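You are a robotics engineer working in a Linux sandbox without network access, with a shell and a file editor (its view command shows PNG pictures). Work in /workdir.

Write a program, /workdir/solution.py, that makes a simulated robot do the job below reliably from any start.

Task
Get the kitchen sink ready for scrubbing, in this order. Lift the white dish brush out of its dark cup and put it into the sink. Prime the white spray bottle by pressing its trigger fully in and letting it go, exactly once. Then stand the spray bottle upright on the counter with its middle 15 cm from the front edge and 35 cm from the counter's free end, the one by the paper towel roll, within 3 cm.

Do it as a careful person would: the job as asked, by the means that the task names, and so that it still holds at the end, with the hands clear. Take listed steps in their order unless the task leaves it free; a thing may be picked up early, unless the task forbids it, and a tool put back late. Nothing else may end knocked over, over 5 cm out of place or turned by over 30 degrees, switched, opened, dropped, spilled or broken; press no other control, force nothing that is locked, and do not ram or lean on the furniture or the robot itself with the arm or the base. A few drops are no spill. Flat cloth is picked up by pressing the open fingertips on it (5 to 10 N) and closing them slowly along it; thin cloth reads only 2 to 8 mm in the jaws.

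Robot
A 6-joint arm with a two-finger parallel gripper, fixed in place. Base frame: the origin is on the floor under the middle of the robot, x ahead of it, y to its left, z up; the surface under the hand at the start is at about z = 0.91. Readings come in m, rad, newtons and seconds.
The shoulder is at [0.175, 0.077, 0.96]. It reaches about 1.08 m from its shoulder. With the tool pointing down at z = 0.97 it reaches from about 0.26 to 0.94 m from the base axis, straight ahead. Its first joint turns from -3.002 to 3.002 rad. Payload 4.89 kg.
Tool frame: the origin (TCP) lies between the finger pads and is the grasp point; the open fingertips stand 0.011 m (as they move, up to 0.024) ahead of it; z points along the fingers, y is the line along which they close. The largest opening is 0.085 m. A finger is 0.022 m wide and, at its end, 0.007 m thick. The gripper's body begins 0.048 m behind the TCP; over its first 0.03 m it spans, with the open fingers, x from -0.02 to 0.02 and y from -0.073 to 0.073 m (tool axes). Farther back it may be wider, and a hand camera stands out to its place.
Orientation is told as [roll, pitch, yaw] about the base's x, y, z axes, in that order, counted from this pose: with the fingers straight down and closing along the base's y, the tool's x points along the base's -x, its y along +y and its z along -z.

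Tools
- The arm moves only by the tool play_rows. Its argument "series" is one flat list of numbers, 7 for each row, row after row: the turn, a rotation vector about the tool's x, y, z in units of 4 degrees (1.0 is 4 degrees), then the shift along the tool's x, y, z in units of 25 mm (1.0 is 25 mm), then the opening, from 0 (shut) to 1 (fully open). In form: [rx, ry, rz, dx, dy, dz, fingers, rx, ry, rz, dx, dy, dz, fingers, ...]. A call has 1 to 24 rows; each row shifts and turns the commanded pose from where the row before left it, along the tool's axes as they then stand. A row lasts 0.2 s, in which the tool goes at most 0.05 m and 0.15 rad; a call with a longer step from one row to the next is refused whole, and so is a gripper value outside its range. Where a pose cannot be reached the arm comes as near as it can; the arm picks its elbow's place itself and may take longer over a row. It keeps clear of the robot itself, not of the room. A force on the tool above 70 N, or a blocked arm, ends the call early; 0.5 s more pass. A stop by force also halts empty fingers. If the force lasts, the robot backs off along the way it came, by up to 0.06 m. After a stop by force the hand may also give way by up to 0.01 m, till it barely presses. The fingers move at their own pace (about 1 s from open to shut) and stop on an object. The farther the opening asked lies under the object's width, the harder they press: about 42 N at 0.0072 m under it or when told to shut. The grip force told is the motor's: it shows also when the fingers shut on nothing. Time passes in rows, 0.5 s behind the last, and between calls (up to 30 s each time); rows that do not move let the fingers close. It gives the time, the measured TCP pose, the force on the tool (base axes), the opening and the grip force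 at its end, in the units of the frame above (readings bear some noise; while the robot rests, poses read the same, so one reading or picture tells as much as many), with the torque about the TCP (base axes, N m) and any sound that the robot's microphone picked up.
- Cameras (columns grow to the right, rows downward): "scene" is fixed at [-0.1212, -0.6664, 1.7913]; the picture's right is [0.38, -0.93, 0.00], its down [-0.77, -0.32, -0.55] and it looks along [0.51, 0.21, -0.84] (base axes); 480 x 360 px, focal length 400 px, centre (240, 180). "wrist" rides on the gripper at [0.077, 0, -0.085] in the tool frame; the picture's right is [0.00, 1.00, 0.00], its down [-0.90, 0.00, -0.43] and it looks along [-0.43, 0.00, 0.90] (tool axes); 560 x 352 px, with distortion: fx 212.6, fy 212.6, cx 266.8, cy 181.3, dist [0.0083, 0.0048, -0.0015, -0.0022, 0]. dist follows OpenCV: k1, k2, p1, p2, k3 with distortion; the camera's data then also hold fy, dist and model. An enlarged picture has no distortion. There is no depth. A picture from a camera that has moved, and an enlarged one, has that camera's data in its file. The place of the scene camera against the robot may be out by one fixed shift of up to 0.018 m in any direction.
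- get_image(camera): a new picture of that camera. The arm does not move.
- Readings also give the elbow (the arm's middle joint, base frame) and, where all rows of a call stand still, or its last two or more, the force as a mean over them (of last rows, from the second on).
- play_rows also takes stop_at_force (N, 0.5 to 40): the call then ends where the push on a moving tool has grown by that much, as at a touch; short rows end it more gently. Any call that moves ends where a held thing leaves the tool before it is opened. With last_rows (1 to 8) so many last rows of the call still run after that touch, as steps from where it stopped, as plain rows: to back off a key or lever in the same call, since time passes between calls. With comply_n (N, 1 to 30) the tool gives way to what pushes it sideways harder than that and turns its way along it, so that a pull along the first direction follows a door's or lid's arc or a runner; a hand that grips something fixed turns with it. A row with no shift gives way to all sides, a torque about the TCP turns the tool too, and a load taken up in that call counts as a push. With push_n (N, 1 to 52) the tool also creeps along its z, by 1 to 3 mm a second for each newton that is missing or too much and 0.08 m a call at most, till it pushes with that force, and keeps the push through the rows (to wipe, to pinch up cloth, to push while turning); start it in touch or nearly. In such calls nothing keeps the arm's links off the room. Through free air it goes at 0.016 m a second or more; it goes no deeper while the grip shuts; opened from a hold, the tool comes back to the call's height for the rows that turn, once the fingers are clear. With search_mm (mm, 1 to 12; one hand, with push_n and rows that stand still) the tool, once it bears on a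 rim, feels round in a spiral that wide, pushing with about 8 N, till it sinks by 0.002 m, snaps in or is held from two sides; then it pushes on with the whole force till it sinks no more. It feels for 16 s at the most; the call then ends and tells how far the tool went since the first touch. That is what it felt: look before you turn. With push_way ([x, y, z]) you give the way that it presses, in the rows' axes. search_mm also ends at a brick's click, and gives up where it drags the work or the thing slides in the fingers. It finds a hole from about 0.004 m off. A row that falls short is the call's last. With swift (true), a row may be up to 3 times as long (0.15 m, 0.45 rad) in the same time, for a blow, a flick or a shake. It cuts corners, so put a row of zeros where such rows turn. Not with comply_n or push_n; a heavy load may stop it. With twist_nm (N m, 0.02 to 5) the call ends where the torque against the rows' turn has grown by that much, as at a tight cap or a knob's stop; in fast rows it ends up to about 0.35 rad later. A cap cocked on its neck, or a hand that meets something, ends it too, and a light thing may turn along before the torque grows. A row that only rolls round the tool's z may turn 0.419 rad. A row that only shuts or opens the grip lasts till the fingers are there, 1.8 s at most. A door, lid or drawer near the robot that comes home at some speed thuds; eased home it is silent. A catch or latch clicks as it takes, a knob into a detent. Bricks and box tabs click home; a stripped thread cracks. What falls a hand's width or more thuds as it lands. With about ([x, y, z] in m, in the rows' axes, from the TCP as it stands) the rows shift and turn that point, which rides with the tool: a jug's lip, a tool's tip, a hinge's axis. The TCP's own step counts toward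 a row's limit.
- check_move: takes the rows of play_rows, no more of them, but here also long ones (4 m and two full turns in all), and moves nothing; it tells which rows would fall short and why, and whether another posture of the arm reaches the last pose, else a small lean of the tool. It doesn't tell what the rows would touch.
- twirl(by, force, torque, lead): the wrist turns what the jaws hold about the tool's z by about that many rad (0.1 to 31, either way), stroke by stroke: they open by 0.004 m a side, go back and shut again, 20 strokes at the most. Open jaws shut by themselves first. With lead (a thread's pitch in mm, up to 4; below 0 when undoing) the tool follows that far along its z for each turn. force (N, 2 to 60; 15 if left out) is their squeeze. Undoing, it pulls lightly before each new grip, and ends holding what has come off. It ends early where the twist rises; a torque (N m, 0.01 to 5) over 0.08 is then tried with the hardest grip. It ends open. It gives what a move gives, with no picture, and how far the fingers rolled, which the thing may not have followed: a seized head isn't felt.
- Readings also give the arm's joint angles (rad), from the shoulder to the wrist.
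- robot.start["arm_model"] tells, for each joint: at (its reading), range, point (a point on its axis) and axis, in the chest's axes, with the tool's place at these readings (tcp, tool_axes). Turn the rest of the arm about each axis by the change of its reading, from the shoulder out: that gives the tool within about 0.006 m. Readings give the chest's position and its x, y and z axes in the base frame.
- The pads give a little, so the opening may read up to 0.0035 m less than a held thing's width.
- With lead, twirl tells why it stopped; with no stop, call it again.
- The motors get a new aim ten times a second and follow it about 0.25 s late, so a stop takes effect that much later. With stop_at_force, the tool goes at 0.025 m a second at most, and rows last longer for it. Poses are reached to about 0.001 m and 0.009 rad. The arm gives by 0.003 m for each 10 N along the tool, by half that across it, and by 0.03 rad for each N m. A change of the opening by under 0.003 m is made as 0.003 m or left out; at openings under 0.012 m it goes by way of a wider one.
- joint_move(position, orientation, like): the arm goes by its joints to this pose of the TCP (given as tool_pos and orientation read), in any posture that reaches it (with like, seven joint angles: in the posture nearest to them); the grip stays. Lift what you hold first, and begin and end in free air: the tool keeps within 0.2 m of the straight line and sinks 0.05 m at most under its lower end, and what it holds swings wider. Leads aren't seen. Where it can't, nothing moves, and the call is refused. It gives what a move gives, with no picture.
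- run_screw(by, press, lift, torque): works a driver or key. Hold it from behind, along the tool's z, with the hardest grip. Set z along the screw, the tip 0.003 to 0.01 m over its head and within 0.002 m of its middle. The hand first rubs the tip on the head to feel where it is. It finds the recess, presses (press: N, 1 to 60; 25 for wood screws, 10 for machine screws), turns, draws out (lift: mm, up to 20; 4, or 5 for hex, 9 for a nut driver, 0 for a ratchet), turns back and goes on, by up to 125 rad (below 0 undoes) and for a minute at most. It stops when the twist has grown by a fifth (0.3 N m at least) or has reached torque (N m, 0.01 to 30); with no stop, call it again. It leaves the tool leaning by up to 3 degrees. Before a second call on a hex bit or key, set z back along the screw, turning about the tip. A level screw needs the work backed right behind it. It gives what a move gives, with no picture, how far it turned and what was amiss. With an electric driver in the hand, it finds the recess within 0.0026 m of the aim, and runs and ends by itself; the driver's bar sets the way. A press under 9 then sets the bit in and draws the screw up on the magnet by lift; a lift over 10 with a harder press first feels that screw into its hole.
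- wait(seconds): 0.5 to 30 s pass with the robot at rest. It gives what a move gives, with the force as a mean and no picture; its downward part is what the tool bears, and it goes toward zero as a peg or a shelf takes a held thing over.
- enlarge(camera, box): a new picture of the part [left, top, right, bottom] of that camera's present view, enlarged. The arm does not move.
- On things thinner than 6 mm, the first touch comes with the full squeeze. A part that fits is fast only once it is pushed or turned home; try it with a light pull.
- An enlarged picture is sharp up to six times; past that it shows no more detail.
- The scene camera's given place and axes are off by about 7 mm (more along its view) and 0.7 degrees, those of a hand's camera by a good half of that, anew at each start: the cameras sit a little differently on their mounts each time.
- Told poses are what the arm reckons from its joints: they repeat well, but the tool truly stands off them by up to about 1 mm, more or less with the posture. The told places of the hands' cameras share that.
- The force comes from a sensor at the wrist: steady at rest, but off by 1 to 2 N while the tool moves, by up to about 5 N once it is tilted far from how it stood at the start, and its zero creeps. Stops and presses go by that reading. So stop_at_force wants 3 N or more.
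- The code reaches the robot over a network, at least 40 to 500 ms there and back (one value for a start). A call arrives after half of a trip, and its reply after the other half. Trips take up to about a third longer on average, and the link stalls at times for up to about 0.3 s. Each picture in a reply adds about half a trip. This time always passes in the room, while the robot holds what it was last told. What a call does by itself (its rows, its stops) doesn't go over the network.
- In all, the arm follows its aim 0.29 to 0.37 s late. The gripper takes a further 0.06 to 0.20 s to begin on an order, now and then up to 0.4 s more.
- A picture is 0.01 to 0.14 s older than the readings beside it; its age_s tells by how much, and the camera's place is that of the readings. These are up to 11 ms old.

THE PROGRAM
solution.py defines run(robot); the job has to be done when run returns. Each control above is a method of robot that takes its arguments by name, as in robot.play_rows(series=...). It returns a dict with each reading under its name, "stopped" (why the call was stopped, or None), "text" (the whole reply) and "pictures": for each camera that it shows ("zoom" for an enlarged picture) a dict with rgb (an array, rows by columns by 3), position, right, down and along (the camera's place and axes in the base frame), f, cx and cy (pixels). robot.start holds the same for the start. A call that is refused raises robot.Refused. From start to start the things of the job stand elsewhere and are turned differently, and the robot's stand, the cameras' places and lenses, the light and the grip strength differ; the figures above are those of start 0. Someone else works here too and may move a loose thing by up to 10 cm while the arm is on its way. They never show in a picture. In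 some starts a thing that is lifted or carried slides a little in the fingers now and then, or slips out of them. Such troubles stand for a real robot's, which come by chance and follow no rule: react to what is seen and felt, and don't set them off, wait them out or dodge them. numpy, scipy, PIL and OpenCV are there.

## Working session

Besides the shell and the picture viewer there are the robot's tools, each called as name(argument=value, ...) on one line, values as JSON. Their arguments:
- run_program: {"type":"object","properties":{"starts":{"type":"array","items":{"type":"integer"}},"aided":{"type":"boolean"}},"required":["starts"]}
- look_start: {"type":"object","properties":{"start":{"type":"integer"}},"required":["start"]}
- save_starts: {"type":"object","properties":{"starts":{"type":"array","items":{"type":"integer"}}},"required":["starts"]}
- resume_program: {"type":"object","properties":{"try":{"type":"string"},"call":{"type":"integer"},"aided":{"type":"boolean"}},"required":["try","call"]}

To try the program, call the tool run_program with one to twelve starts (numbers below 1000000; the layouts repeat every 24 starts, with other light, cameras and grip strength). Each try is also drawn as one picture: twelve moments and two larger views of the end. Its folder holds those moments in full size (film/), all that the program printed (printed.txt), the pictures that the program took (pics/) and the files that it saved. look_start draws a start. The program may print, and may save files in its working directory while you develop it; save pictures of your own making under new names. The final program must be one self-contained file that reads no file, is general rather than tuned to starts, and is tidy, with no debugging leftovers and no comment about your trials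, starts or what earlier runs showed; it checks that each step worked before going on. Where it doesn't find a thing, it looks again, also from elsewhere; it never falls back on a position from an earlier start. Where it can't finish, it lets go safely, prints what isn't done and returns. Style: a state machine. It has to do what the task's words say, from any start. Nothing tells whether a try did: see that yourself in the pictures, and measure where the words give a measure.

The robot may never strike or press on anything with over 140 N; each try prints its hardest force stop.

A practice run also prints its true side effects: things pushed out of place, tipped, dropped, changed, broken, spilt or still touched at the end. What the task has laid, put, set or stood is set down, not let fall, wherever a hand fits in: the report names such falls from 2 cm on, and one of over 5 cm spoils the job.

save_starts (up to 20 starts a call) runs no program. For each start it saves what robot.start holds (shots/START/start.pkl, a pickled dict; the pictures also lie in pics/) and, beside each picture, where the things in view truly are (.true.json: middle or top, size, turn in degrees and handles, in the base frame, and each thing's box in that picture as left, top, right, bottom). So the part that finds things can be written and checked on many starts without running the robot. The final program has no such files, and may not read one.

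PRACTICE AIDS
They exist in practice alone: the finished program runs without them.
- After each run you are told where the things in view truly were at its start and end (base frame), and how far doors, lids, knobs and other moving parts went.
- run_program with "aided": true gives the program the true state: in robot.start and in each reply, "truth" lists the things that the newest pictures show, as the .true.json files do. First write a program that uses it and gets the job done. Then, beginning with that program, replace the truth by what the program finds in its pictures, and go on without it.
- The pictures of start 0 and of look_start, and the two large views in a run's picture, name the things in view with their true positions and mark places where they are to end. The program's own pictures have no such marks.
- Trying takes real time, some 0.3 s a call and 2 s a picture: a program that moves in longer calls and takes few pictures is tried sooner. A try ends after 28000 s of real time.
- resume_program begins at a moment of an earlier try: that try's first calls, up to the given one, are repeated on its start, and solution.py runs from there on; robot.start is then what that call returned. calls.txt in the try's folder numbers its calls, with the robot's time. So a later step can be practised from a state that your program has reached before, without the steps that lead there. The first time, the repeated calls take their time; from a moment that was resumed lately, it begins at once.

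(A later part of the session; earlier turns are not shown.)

run_program(starts=[312,313,314,315,316,317,318,319,320,321,322,323])

```text
start 312: the program ran to its end; ended at 158 s after 76 calls; force stops 0; side effects: none; picture: runs/046_start312/film.png
truly, at the start (base frame, m): dish brush middle [0.429, -0.577, 1.044], turned -146.0 degrees; kitchen sink middle [0.166, -0.795, 0.826], turned -45.0 degrees; spray bottle trigger middle [0.456, -0.385, 1.135], turned to -0.0 degrees (shut 0.0, open 20.0); spray bottle middle [0.482, -0.36, 1.045], turned 45.0 degrees; kitchen counter top [0.431, -0.346, 0.91], turned -45.0 degrees; faucet spout middle [0.25, -0.876, 1.049], turned to 0.0 degrees (shut -35.0, open 35.0)
truly, at the end (base frame, m): dish brush middle [0.129, -0.732, 0.771], turned 122.0 degrees; kitchen sink middle [0.166, -0.795, 0.826], turned -45.0 degrees; spray bottle trigger middle [0.318, -0.467, 1.135], turned to -0.0 degrees (shut 0.0, open 20.0); spray bottle middle [0.344, -0.441, 1.045], turned 45.0 degrees; kitchen counter top [0.431, -0.346, 0.91], turned -45.0 degrees; cinnamon jar middle [0.579, -0.642, 1.25], turned -145.0 degrees; paper towel roll middle [0.665, -0.422, 1.058], turned -45.0 degrees; turmeric jar middle [0.626, -0.595, 1.25], turned -156.0 degrees; dish soap bottle middle [0.579, -0.537, 1.035], turned -75.0 degrees
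truly, parts that move: spray bottle trigger turns from 0 (shut) to 20 (open) degrees: -0 at the start, -0 to 20 on the way, -0 at the end; faucet spout turns from -35 (shut) to 35 (open) degrees: 0 at the start, 0 to 0 on the way, 0 at the end
The trigger went fully in; clicks heard: 1.
The brush lies in the sink and the spray bottle stands in its place.

start 313: the program ran to its end; ended at 178 s after 77 calls; force stops 0; side effects: none; picture: runs/046_start313/film.png
truly, at the start (base frame, m): dish brush middle [0.394, -0.613, 1.044], turned -146.0 degrees; kitchen sink middle [0.131, -0.831, 0.826], turned -45.0 degrees; spray bottle trigger middle [0.365, -0.346, 1.135], turned to -0.0 degrees (shut 0.0, open 20.0); spray bottle middle [0.391, -0.32, 1.045], turned 45.0 degrees; kitchen counter top [0.396, -0.382, 0.91], turned -45.0 degrees; brush cup middle [0.434, -0.635, 0.96], turned -45.0 degrees; chili jar middle [0.451, -0.77, 1.25], turned -148.0 degrees; thyme jar middle [0.497, -0.724, 1.25], turned -103.0 degrees; ginger jar middle [0.404, -0.817, 1.25], turned -168.0 degrees
truly, at the end (base frame, m): dish brush middle [0.234, -0.739, 0.771], turned -119.0 degrees; kitchen sink middle [0.131, -0.831, 0.826], turned -45.0 degrees; spray bottle trigger middle [0.279, -0.504, 1.135], turned to -0.0 degrees (shut 0.0, open 20.0); spray bottle middle [0.305, -0.478, 1.045], turned 46.0 degrees; kitchen counter top [0.396, -0.382, 0.91], turned -45.0 degrees
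truly, parts that move: spray bottle trigger turns from 0 (shut) to 20 (open) degrees: -0 at the start, -0 to 20 on the way, -0 at the end; faucet spout turns from -35 (shut) to 35 (open) degrees: 0 at the start, 0 to 0 on the way, 0 at the end; faucet lever turns from 0 (shut) to 30 (open) degrees: -0 at the start, -0 to -0 on the way, -0 at the end
The trigger went fully in; clicks heard: 1.
The brush lies in the sink and the spray bottle stands in its place.

start 314: the program ran to its end; ended at 172 s after 76 calls; force stops 0; side effects: none; picture: runs/046_start314/film.png
truly, at the start (base frame, m): dish brush middle [0.394, -0.613, 1.044], turned -146.0 degrees; kitchen sink middle [0.131, -0.831, 0.826], turned -45.0 degrees; spray bottle trigger middle [0.4, -0.409, 1.135], turned to -0.0 degrees (shut 0.0, open 20.0); spray bottle middle [0.426, -0.383, 1.045], turned 45.0 degrees; kitchen counter top [0.396, -0.382, 0.91], turned -45.0 degrees; chili jar middle [0.451, -0.77, 1.25], turned -148.0 degrees; ginger jar middle [0.404, -0.817, 1.25], turned -168.0 degrees; brush cup middle [0.434, -0.635, 0.96], turned -45.0 degrees; thyme jar middle [0.498, -0.723, 1.25], turned -103.0 degrees
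truly, at the end (base frame, m): dish brush middle [0.09, -0.771, 0.771], turned 122.0 degrees; kitchen sink middle [0.131, -0.831, 0.826], turned -45.0 degrees; spray bottle trigger middle [0.279, -0.504, 1.135], turned to -0.0 degrees (shut 0.0, open 20.0); spray bottle middle [0.304, -0.477, 1.045], turned 48.0 degrees; kitchen counter top [0.396, -0.382, 0.91], turned -45.0 degrees; cinnamon jar middle [0.544, -0.677, 1.25], turned -145.0 degrees; paper towel roll middle [0.629, -0.457, 1.058], turned -45.0 degrees; turmeric jar middle [0.591, -0.63, 1.25], turned -156.0 degrees
truly, parts that move: spray bottle trigger turns from 0 (shut) to 20 (open) degrees: -0 at the start, -0 to 20 on the way, -0 at the end; faucet spout turns from -35 (shut) to 35 (open) degrees: 0 at the start, 0 to 0 on the way, 0 at the end; faucet lever turns from 0 (shut) to 30 (open) degrees: -0 at the start, -0 to -0 on the way, -0 at the end; top counter drawer slides from 0 (shut) to 359 (open) mm: 0 at the start, 0 to 0 on the way, 0 at the end
The trigger went fully in; clicks heard: 1.
The brush lies in the sink and the spray bottle stands in its place.

start 315: the program ran to its end; ended at 156 s after 76 calls; force stops 0; side effects: none; picture: runs/046_start315/film.png
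truly, at the start (base frame, m): dish brush middle [0.394, -0.613, 1.044], turned -146.0 degrees; kitchen sink middle [0.131, -0.831, 0.826], turned -45.0 degrees; spray bottle trigger middle [0.446, -0.422, 1.135], turned to -0.0 degrees (shut 0.0, open 20.0); spray bottle middle [0.472, -0.396, 1.045], turned 45.0 degrees; kitchen counter top [0.396, -0.382, 0.91], turned -45.0 degrees
truly, at the end (base frame, m): dish brush middle [0.091, -0.769, 0.771], turned 122.0 degrees; kitchen sink middle [0.131, -0.831, 0.826], turned -45.0 degrees; spray bottle trigger middle [0.28, -0.503, 1.135], turned to -0.0 degrees (shut 0.0, open 20.0); spray bottle middle [0.306, -0.476, 1.045], turned 46.0 degrees; kitchen counter top [0.396, -0.382, 0.91], turned -45.0 degrees; cinnamon jar middle [0.544, -0.677, 1.25], turned -145.0 degrees
truly, parts that move: spray bottle trigger turns from 0 (shut) to 20 (open) degrees: -0 at the start, -0 to 20 on the way, -0 at the end; faucet spout turns from -35 (shut) to 35 (open) degrees: 0 at the start, 0 to 0 on the way, 0 at the end; faucet lever turns from 0 (shut) to 30 (open) degrees: -0 at the start, -0 to -0 on the way, -0 at the end; top counter drawer slides from 0 (shut) to 359 (open) mm: 0 at the start, 0 to 0 on the way, 0 at the end
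The trigger went fully in; clicks heard: 1.
The brush lies in the sink and the spray bottle stands in its place.

start 316: the program ran to its end; ended at 146 s after 79 calls; force stops 0; side effects: none; picture: runs/046_start316/film.png
truly, at the start (base frame, m): dish brush middle [0.394, -0.613, 1.044], turned -146.0 degrees; kitchen sink middle [0.131, -0.831, 0.826], turned -45.0 degrees; spray bottle trigger middle [0.434, -0.401, 1.135], turned to -0.0 degrees (shut 0.0, open 20.0); spray bottle middle [0.459, -0.375, 1.045], turned 45.0 degrees; kitchen counter top [0.396, -0.382, 0.91], turned -45.0 degrees
truly, at the end (base frame, m): dish brush middle [0.227, -0.721, 0.771], turned -120.0 degrees; kitchen sink middle [0.131, -0.831, 0.826], turned -45.0 degrees; spray bottle trigger middle [0.275, -0.501, 1.135], turned to -0.0 degrees (shut 0.0, open 20.0); spray bottle middle [0.302, -0.475, 1.045], turned 44.0 degrees; kitchen counter top [0.396, -0.382, 0.91], turned -45.0 degrees; paper towel roll middle [0.629, -0.457, 1.058], turned -45.0 degrees; cinnamon jar middle [0.544, -0.677, 1.25], turned -145.0 degrees; turmeric jar middle [0.591, -0.63, 1.25], turned -156.0 degrees; dish soap bottle middle [0.543, -0.572, 1.035], turned -75.0 degrees
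truly, parts that move: spray bottle trigger turns from 0 (shut) to 20 (open) degrees: -0 at the start, -0 to 20 on the way, -0 at the end; faucet spout turns from -35 (shut) to 35 (open) degrees: 0 at the start, 0 to 0 on the way, 0 at the end; faucet lever turns from 0 (shut) to 30 (open) degrees: -0 at the start, -0 to -0 on the way, -0 at the end; top counter drawer slides from 0 (shut) to 359 (open) mm: 0 at the start, 0 to 0 on the way, 0 at the end; left sink door turns from 0 (shut) to 90 (open) degrees: 0 at the start, 0 to 0 on the way, 0 at the end; middle counter drawer slides from 0 (shut) to 359 (open) mm: 0 at the start, 0 to 0 on the way, 0 at the end
The trigger went fully in; clicks heard: 1.
The brush lies in the sink and the spray bottle stands in its place.

start 317: the program ran to its end; ended at 159 s after 76 calls; force stops 0; side effects: none; picture: runs/046_start317/film.png
truly, at the start (base frame, m): dish brush middle [0.712, -0.155, 1.044], turned -101.0 degrees; kitchen sink middle [0.68, -0.495, 0.826], turned 0.0 degrees; spray bottle trigger middle [0.584, 0.008, 1.135], turned to -0.0 degrees (shut 0.0, open 20.0); spray bottle middle [0.584, 0.044, 1.045], turned 90.0 degrees; kitchen counter top [0.55, 0.01, 0.91], turned 0.0 degrees; ginger jar middle [0.863, -0.292, 1.25], turned -123.0 degrees; nutmeg jar middle [0.863, -0.358, 1.25], turned -89.0 degrees; chili jar middle [0.863, -0.226, 1.25], turned -103.0 degrees; basil jar middle [0.863, -0.424, 1.249], turned -121.0 degrees; thyme jar middle [0.863, -0.16, 1.25], turned -58.0 degrees; basil jar lid middle [0.863, -0.424, 1.291], turned -121.0 degrees; faucet spout middle [0.797, -0.492, 1.049], turned to 0.0 degrees (shut -35.0, open 35.0); brush cup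 middle [0.756, -0.143, 0.96], turned 0.0 degrees; cloves jar middle [0.863, -0.49, 1.25], turned -61.0 degrees; cinnamon jar middle [0.863, -0.094, 1.25], turned -100.0 degrees
truly, at the end (base frame, m): dish brush middle [0.679, -0.382, 0.771], turned -62.0 degrees; kitchen sink middle [0.68, -0.495, 0.826], turned 0.0 degrees; spray bottle trigger middle [0.55, -0.156, 1.135], turned to -0.0 degrees (shut 0.0, open 20.0); spray bottle middle [0.55, -0.119, 1.045], turned 90.0 degrees; kitchen counter top [0.55, 0.01, 0.91], turned 0.0 degrees
truly, parts that move: spray bottle trigger turns from 0 (shut) to 20 (open) degrees: -0 at the start, -0 to 20 on the way, -0 at the end; faucet spout turns from -35 (shut) to 35 (open) degrees: 0 at the start, 0 to 0 on the way, 0 at the end; faucet lever turns from 0 (shut) to 30 (open) degrees: -0 at the start, -0 to -0 on the way, -0 at the end; top counter drawer slides from 0 (shut) to 359 (open) mm: 0 at the start, 0 to 0 on the way, 0 at the end; left sink door turns from 0 (shut) to 90 (open) degrees: 0 at the start, 0 to 0 on the way, 0 at the end
The trigger went fully in; clicks heard: 1.
The brush lies in the sink and the spray bottle stands in its place.

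start 318: the program ran to its end; ended at 206 s after 127 calls; force stops 0; side effects: none; picture: runs/046_start318/film.png
truly, at the start (base frame, m): dish brush middle [0.43, -0.577, 1.044], turned -146.0 degrees; kitchen sink middle [0.166, -0.795, 0.826], turned -45.0 degrees; spray bottle trigger middle [0.408, -0.347, 1.135], turned to -0.0 degrees (shut 0.0, open 20.0); spray bottle middle [0.434, -0.321, 1.045], turned 45.0 degrees; kitchen counter top [0.431, -0.346, 0.91], turned -45.0 degrees
truly, at the end (base frame, m): dish brush middle [0.124, -0.735, 0.771], turned 121.0 degrees; kitchen sink middle [0.166, -0.795, 0.826], turned -45.0 degrees; spray bottle trigger middle [0.314, -0.463, 1.135], turned to -0.0 degrees (shut 0.0, open 20.0); spray bottle middle [0.341, -0.438, 1.045], turned 44.0 degrees; kitchen counter top [0.431, -0.346, 0.91], turned -45.0 degrees; cinnamon jar middle [0.58, -0.641, 1.25], turned -145.0 degrees
truly, parts that move: spray bottle trigger turns from 0 (shut) to 20 (open) degrees: -0 at the start, -0 to 20 on the way, -0 at the end; faucet spout turns from -35 (shut) to 35 (open) degrees: 0 at the start, 0 to 0 on the way, 0 at the end; faucet lever turns from 0 (shut) to 30 (open) degrees: -0 at the start, -0 to -0 on the way, -0 at the end; top counter drawer slides from 0 (shut) to 359 (open) mm: 0 at the start, 0 to 0 on the way, 0 at the end
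The trigger went fully in; clicks heard: 1.
While standing the spray bottle in its place: stopped in row 12: the force on the tool changed by as much as was asked; the commanded pose now lies on the row's line, as far along as the tool got
While standing the spray bottle in its place: stopped in row 9: the force on the tool changed by as much as was asked; the commanded pose now lies on the row's line, as far along as the tool got
The brush lies in the sink and the spray bottle stands in its place.

start 319: the program ran to its end; ended at 147 s after 77 calls; force stops 0; side effects: none; picture: runs/046_start319/film.png
truly, at the start (base frame, m): dish brush middle [0.429, -0.577, 1.044], turned -146.0 degrees; kitchen sink middle [0.166, -0.795, 0.826], turned -45.0 degrees; spray bottle trigger middle [0.413, -0.347, 1.135], turned to -0.0 degrees (shut 0.0, open 20.0); spray bottle middle [0.439, -0.321, 1.045], turned 45.0 degrees; paper towel roll middle [0.665, -0.422, 1.058], turned -45.0 degrees
truly, at the end (base frame, m): dish brush middle [0.256, -0.692, 0.771], turned -120.0 degrees; kitchen sink middle [0.166, -0.795, 0.826], turned -45.0 degrees; spray bottle trigger middle [0.308, -0.474, 1.135], turned to -0.0 degrees (shut 0.0, open 20.0); spray bottle middle [0.334, -0.448, 1.045], turned 45.0 degrees; kitchen counter top [0.431, -0.346, 0.91], turned -45.0 degrees; cinnamon jar middle [0.579, -0.642, 1.25], turned -145.0 degrees
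truly, parts that move: spray bottle trigger turns from 0 (shut) to 20 (open) degrees: -0 at the start, -0 to 20 on the way, -0 at the end; faucet spout turns from -35 (shut) to 35 (open) degrees: 0 at the start, 0 to 0 on the way, 0 at the end; top counter drawer slides from 0 (shut) to 359 (open) mm: 0 at the start, 0 to 0 on the way, 0 at the end; faucet lever turns from 0 (shut) to 30 (open) degrees: -0 at the start, -0 to -0 on the way, -0 at the end; left sink door turns from 0 (shut) to 90 (open) degrees: 0 at the start, 0 to 0 on the way, 0 at the end
The trigger went fully in; clicks heard: 1.
The brush lies in the sink and the spray bottle stands in its place.

start 320: the program ran to its end; ended at 140 s after 77 calls; force stops 0; side effects: none; picture: runs/046_start320/film.png
truly, at the start (base frame, m): dish brush middle [0.43, -0.577, 1.044], turned -146.0 degrees; kitchen sink middle [0.166, -0.795, 0.826], turned -45.0 degrees; spray bottle trigger middle [0.467, -0.394, 1.135], turned to -0.0 degrees (shut 0.0, open 20.0); spray bottle middle [0.493, -0.369, 1.045], turned 45.0 degrees; kitchen counter top [0.431, -0.346, 0.91], turned -45.0 degrees; brush cup middle [0.469, -0.6, 0.96], turned -45.0 degrees; dish soap bottle middle [0.579, -0.536, 1.035], turned -75.0 degrees
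truly, at the end (base frame, m): dish brush middle [0.27, -0.694, 0.771], turned -119.0 degrees; kitchen sink middle [0.166, -0.795, 0.826], turned -45.0 degrees; spray bottle trigger middle [0.319, -0.468, 1.135], turned to -0.0 degrees (shut 0.0, open 20.0); spray bottle middle [0.344, -0.441, 1.045], turned 47.0 degrees; kitchen counter top [0.431, -0.346, 0.91], turned -45.0 degrees; cinnamon jar middle [0.58, -0.641, 1.25], turned -145.0 degrees; turmeric jar middle [0.626, -0.595, 1.25], turned -156.0 degrees; paper towel roll middle [0.665, -0.422, 1.058], turned -45.0 degrees; dish soap bottle middle [0.579, -0.536, 1.035], turned -75.0 degrees
truly, parts that move: spray bottle trigger turns from 0 (shut) to 20 (open) degrees: -0 at the start, -0 to 20 on the way, -0 at the end; faucet spout turns from -35 (shut) to 35 (open) degrees: 0 at the start, 0 to 0 on the way, 0 at the end; faucet lever turns from 0 (shut) to 30 (open) degrees: -0 at the start, -0 to -0 on the way, -0 at the end
The trigger went fully in; clicks heard: 1.
The brush lies in the sink and the spray bottle stands in its place.

start 321: the program ran to its end; ended at 150 s after 79 calls; force stops 0; side effects: none; picture: runs/046_start321/film.png
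truly, at the start (base frame, m): dish brush middle [0.712, -0.105, 1.044], turned -101.0 degrees; kitchen sink middle [0.68, -0.445, 0.826], turned 0.0 degrees; spray bottle trigger middle [0.447, 0.054, 1.135], turned to -0.0 degrees (shut 0.0, open 20.0); spray bottle middle [0.447, 0.09, 1.045], turned 90.0 degrees; kitchen counter top [0.55, 0.06, 0.91], turned 0.0 degrees; paper towel roll middle [0.768, 0.171, 1.058], turned 0.0 degrees; dish soap bottle middle [0.789, 0.03, 1.035], turned -30.0 degrees; turmeric jar middle [0.863, 0.022, 1.25], turned -111.0 degrees; cinnamon jar middle [0.863, -0.044, 1.25], turned -100.0 degrees; oregano jar middle [0.863, 0.088, 1.25], turned -121.0 degrees; brush cup middle [0.756, -0.093, 0.96], turned 0.0 degrees; thyme jar middle [0.863, -0.11, 1.25], turned -58.0 degrees; cumin jar middle [0.863, 0.154, 1.25], turned -88.0 degrees
truly, at the end (base frame, m): dish brush middle [0.673, -0.303, 0.771], turned -75.0 degrees; kitchen sink middle [0.68, -0.445, 0.826], turned 0.0 degrees; spray bottle trigger middle [0.543, -0.11, 1.135], turned to -0.0 degrees (shut 0.0, open 20.0); spray bottle middle [0.549, -0.074, 1.045], turned 81.0 degrees; kitchen counter top [0.55, 0.06, 0.91], turned 0.0 degrees
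truly, parts that move: spray bottle trigger turns from 0 (shut) to 20 (open) degrees: -0 at the start, -0 to 20 on the way, -0 at the end; faucet spout turns from -35 (shut) to 35 (open) degrees: 0 at the start, 0 to 0 on the way, 0 at the end; faucet lever turns from 0 (shut) to 30 (open) degrees: -0 at the start, -0 to -0 on the way, -0 at the end; top counter drawer slides from 0 (shut) to 359 (open) mm: 0 at the start, 0 to 0 on the way, 0 at the end; left sink door turns from 0 (shut) to 90 (open) degrees: 0 at the start, 0 to 0 on the way, 0 at the end; middle counter drawer slides from 0 (shut) to 359 (open) mm: 0 at the start, 0 to 0 on the way, 0 at the end
The trigger went fully in; clicks heard: 1.
The brush lies in the sink and the spray bottle stands in its place.

start 322: the program ran to its end; ended at 142 s after 76 calls; force stops 0; side effects: none; picture: runs/046_start322/film.png
truly, at the start (base frame, m): dish brush middle [0.394, -0.613, 1.044], turned -146.0 degrees; kitchen sink middle [0.131, -0.831, 0.826], turned -45.0 degrees; spray bottle trigger middle [0.364, -0.333, 1.135], turned to -0.0 degrees (shut 0.0, open 20.0); spray bottle middle [0.39, -0.307, 1.045], turned 45.0 degrees; kitchen counter top [0.396, -0.382, 0.91], turned -45.0 degrees; brush cup middle [0.434, -0.635, 0.96], turned -45.0 degrees; dish soap bottle middle [0.543, -0.572, 1.035], turned -75.0 degrees
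truly, at the end (base frame, m): dish brush middle [0.203, -0.745, 0.771], turned -108.0 degrees; kitchen sink middle [0.131, -0.831, 0.826], turned -45.0 degrees; spray bottle trigger middle [0.274, -0.502, 1.135], turned to -0.0 degrees (shut 0.0, open 20.0); spray bottle middle [0.3, -0.476, 1.045], turned 44.0 degrees; kitchen counter top [0.396, -0.382, 0.91], turned -45.0 degrees
truly, parts that move: spray bottle trigger turns from 0 (shut) to 20 (open) degrees: -0 at the start, -0 to 20 on the way, -0 at the end; faucet spout turns from -35 (shut) to 35 (open) degrees: 0 at the start, 0 to 0 on the way, 0 at the end; faucet lever turns from 0 (shut) to 30 (open) degrees: -0 at the start, -0 to -0 on the way, -0 at the end
The trigger went fully in; clicks heard: 1.
The brush lies in the sink and the spray bottle stands in its place.

start 323: the program ran to its end; ended at 175 s after 103 calls; force stops 0; side effects: none; picture: runs/046_start323/film.png
truly, at the start (base frame, m): dish brush middle [0.359, -0.648, 1.044], turned -146.0 degrees; kitchen sink middle [0.096, -0.866, 0.826], turned -45.0 degrees; spray bottle trigger middle [0.39, -0.433, 1.135], turned to -0.0 degrees (shut 0.0, open 20.0); spray bottle middle [0.416, -0.407, 1.045], turned 45.0 degrees; kitchen counter top [0.361, -0.417, 0.91], turned -45.0 degrees; ginger jar middle [0.369, -0.852, 1.25], turned -168.0 degrees; chili jar middle [0.416, -0.805, 1.25], turned -148.0 degrees; nutmeg jar middle [0.322, -0.899, 1.25], turned -134.0 degrees; thyme jar middle [0.462, -0.759, 1.25], turned -103.0 degrees; basil jar middle [0.276, -0.945, 1.249], turned -166.0 degrees; faucet spout middle [0.18, -0.947, 1.049], turned to 0.0 degrees (shut -35.0, open 35.0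); basil jar lid middle [0.276, -0.945, 1.291], turned -166.0 degrees; brush cup middle [0.399, -0.671, 0.96], turned -45.0 degrees
truly, at the end (base frame, m): dish brush middle [0.049, -0.804, 0.771], turned 121.0 degrees; kitchen sink middle [0.096, -0.866, 0.826], turned -45.0 degrees; spray bottle trigger middle [0.244, -0.538, 1.135], turned to -0.0 degrees (shut 0.0, open 20.0); spray bottle middle [0.27, -0.512, 1.045], turned 45.0 degrees; kitchen counter top [0.361, -0.417, 0.91], turned -45.0 degrees; cinnamon jar middle [0.509, -0.712, 1.25], turned -145.0 degrees; turmeric jar middle [0.556, -0.665, 1.25], turned -156.0 degrees
truly, parts that move: spray bottle trigger turns from 0 (shut) to 20 (open) degrees: -0 at the start, -0 to 20 on the way, -0 at the end; faucet spout turns from -35 (shut) to 35 (open) degrees: 0 at the start, 0 to 0 on the way, 0 at the end; faucet lever turns from 0 (shut) to 30 (open) degrees: -0 at the start, -0 to -0 on the way, -0 at the end
The trigger went fully in; clicks heard: 1.
While standing the spray bottle in its place: stopped in row 6: the force on the tool changed by as much as was asked; the commanded pose now lies on the row's line, as far along as the tool got
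The brush lies in the sink and the spray bottle stands in its place.
```

```bash
cd /workdir && cmp solution.py runs/046_start323/solution.py && cmp solution.py runs/043_start300/solution.py && echo "solution.py is the version that ran" && grep -c "clicks heard: 1\." runs/04[36]_*/printed.txt | grep -c ":1$" && grep -l "^While" runs/04[36]_*/printed.txt && grep -l "blocked\|Not done" runs/04[36]_*/printed.txt
```

```text
solution.py is the version that ran
24
runs/043_start302/printed.txt
runs/043_start305/printed.txt
runs/043_start308/printed.txt
runs/046_start318/printed.txt
runs/046_start323/printed.txt
```

View /workdir/runs/046_start323/film.png

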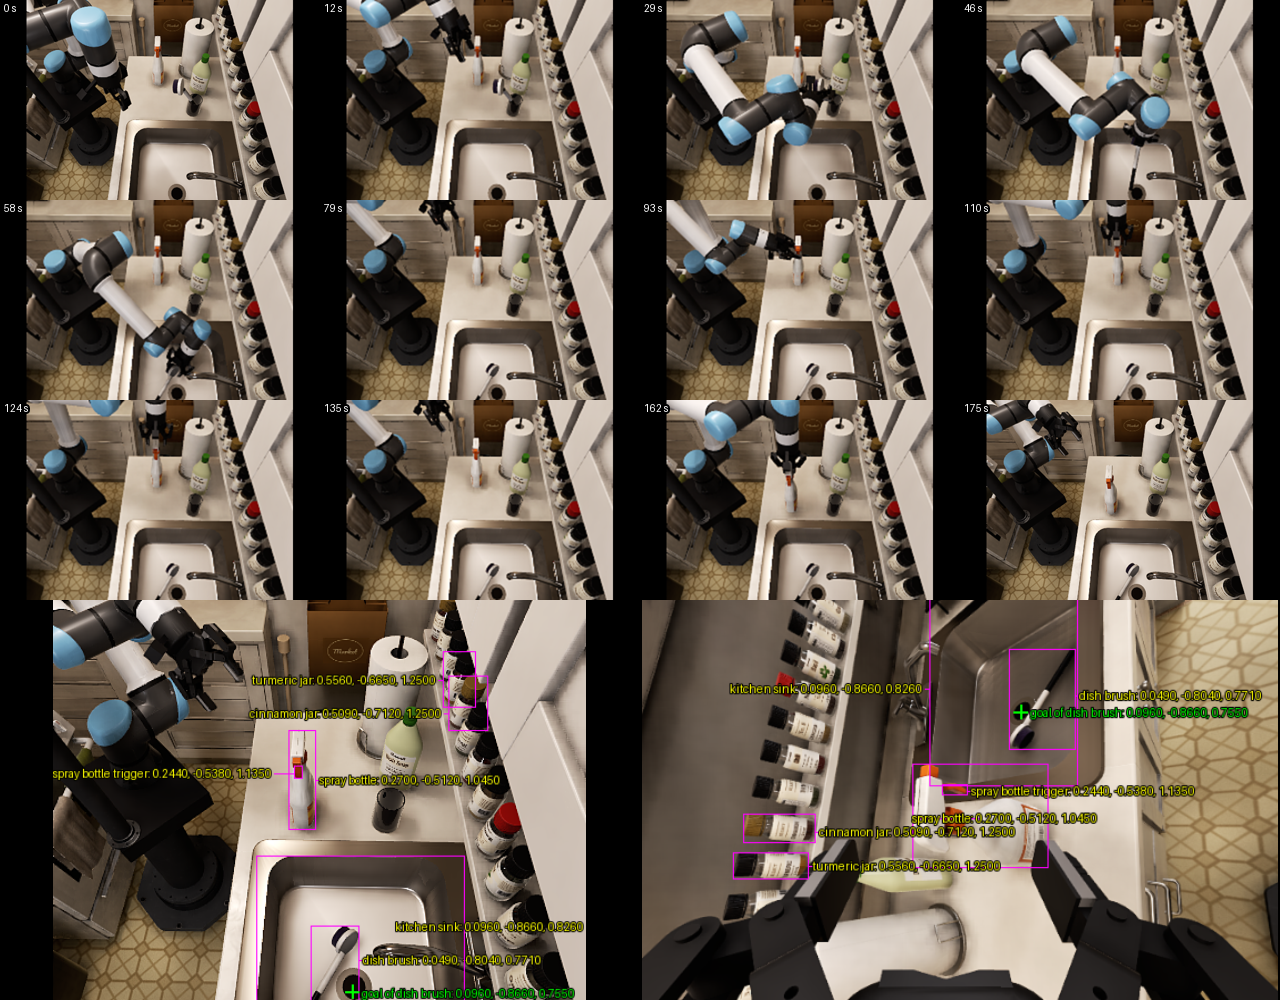

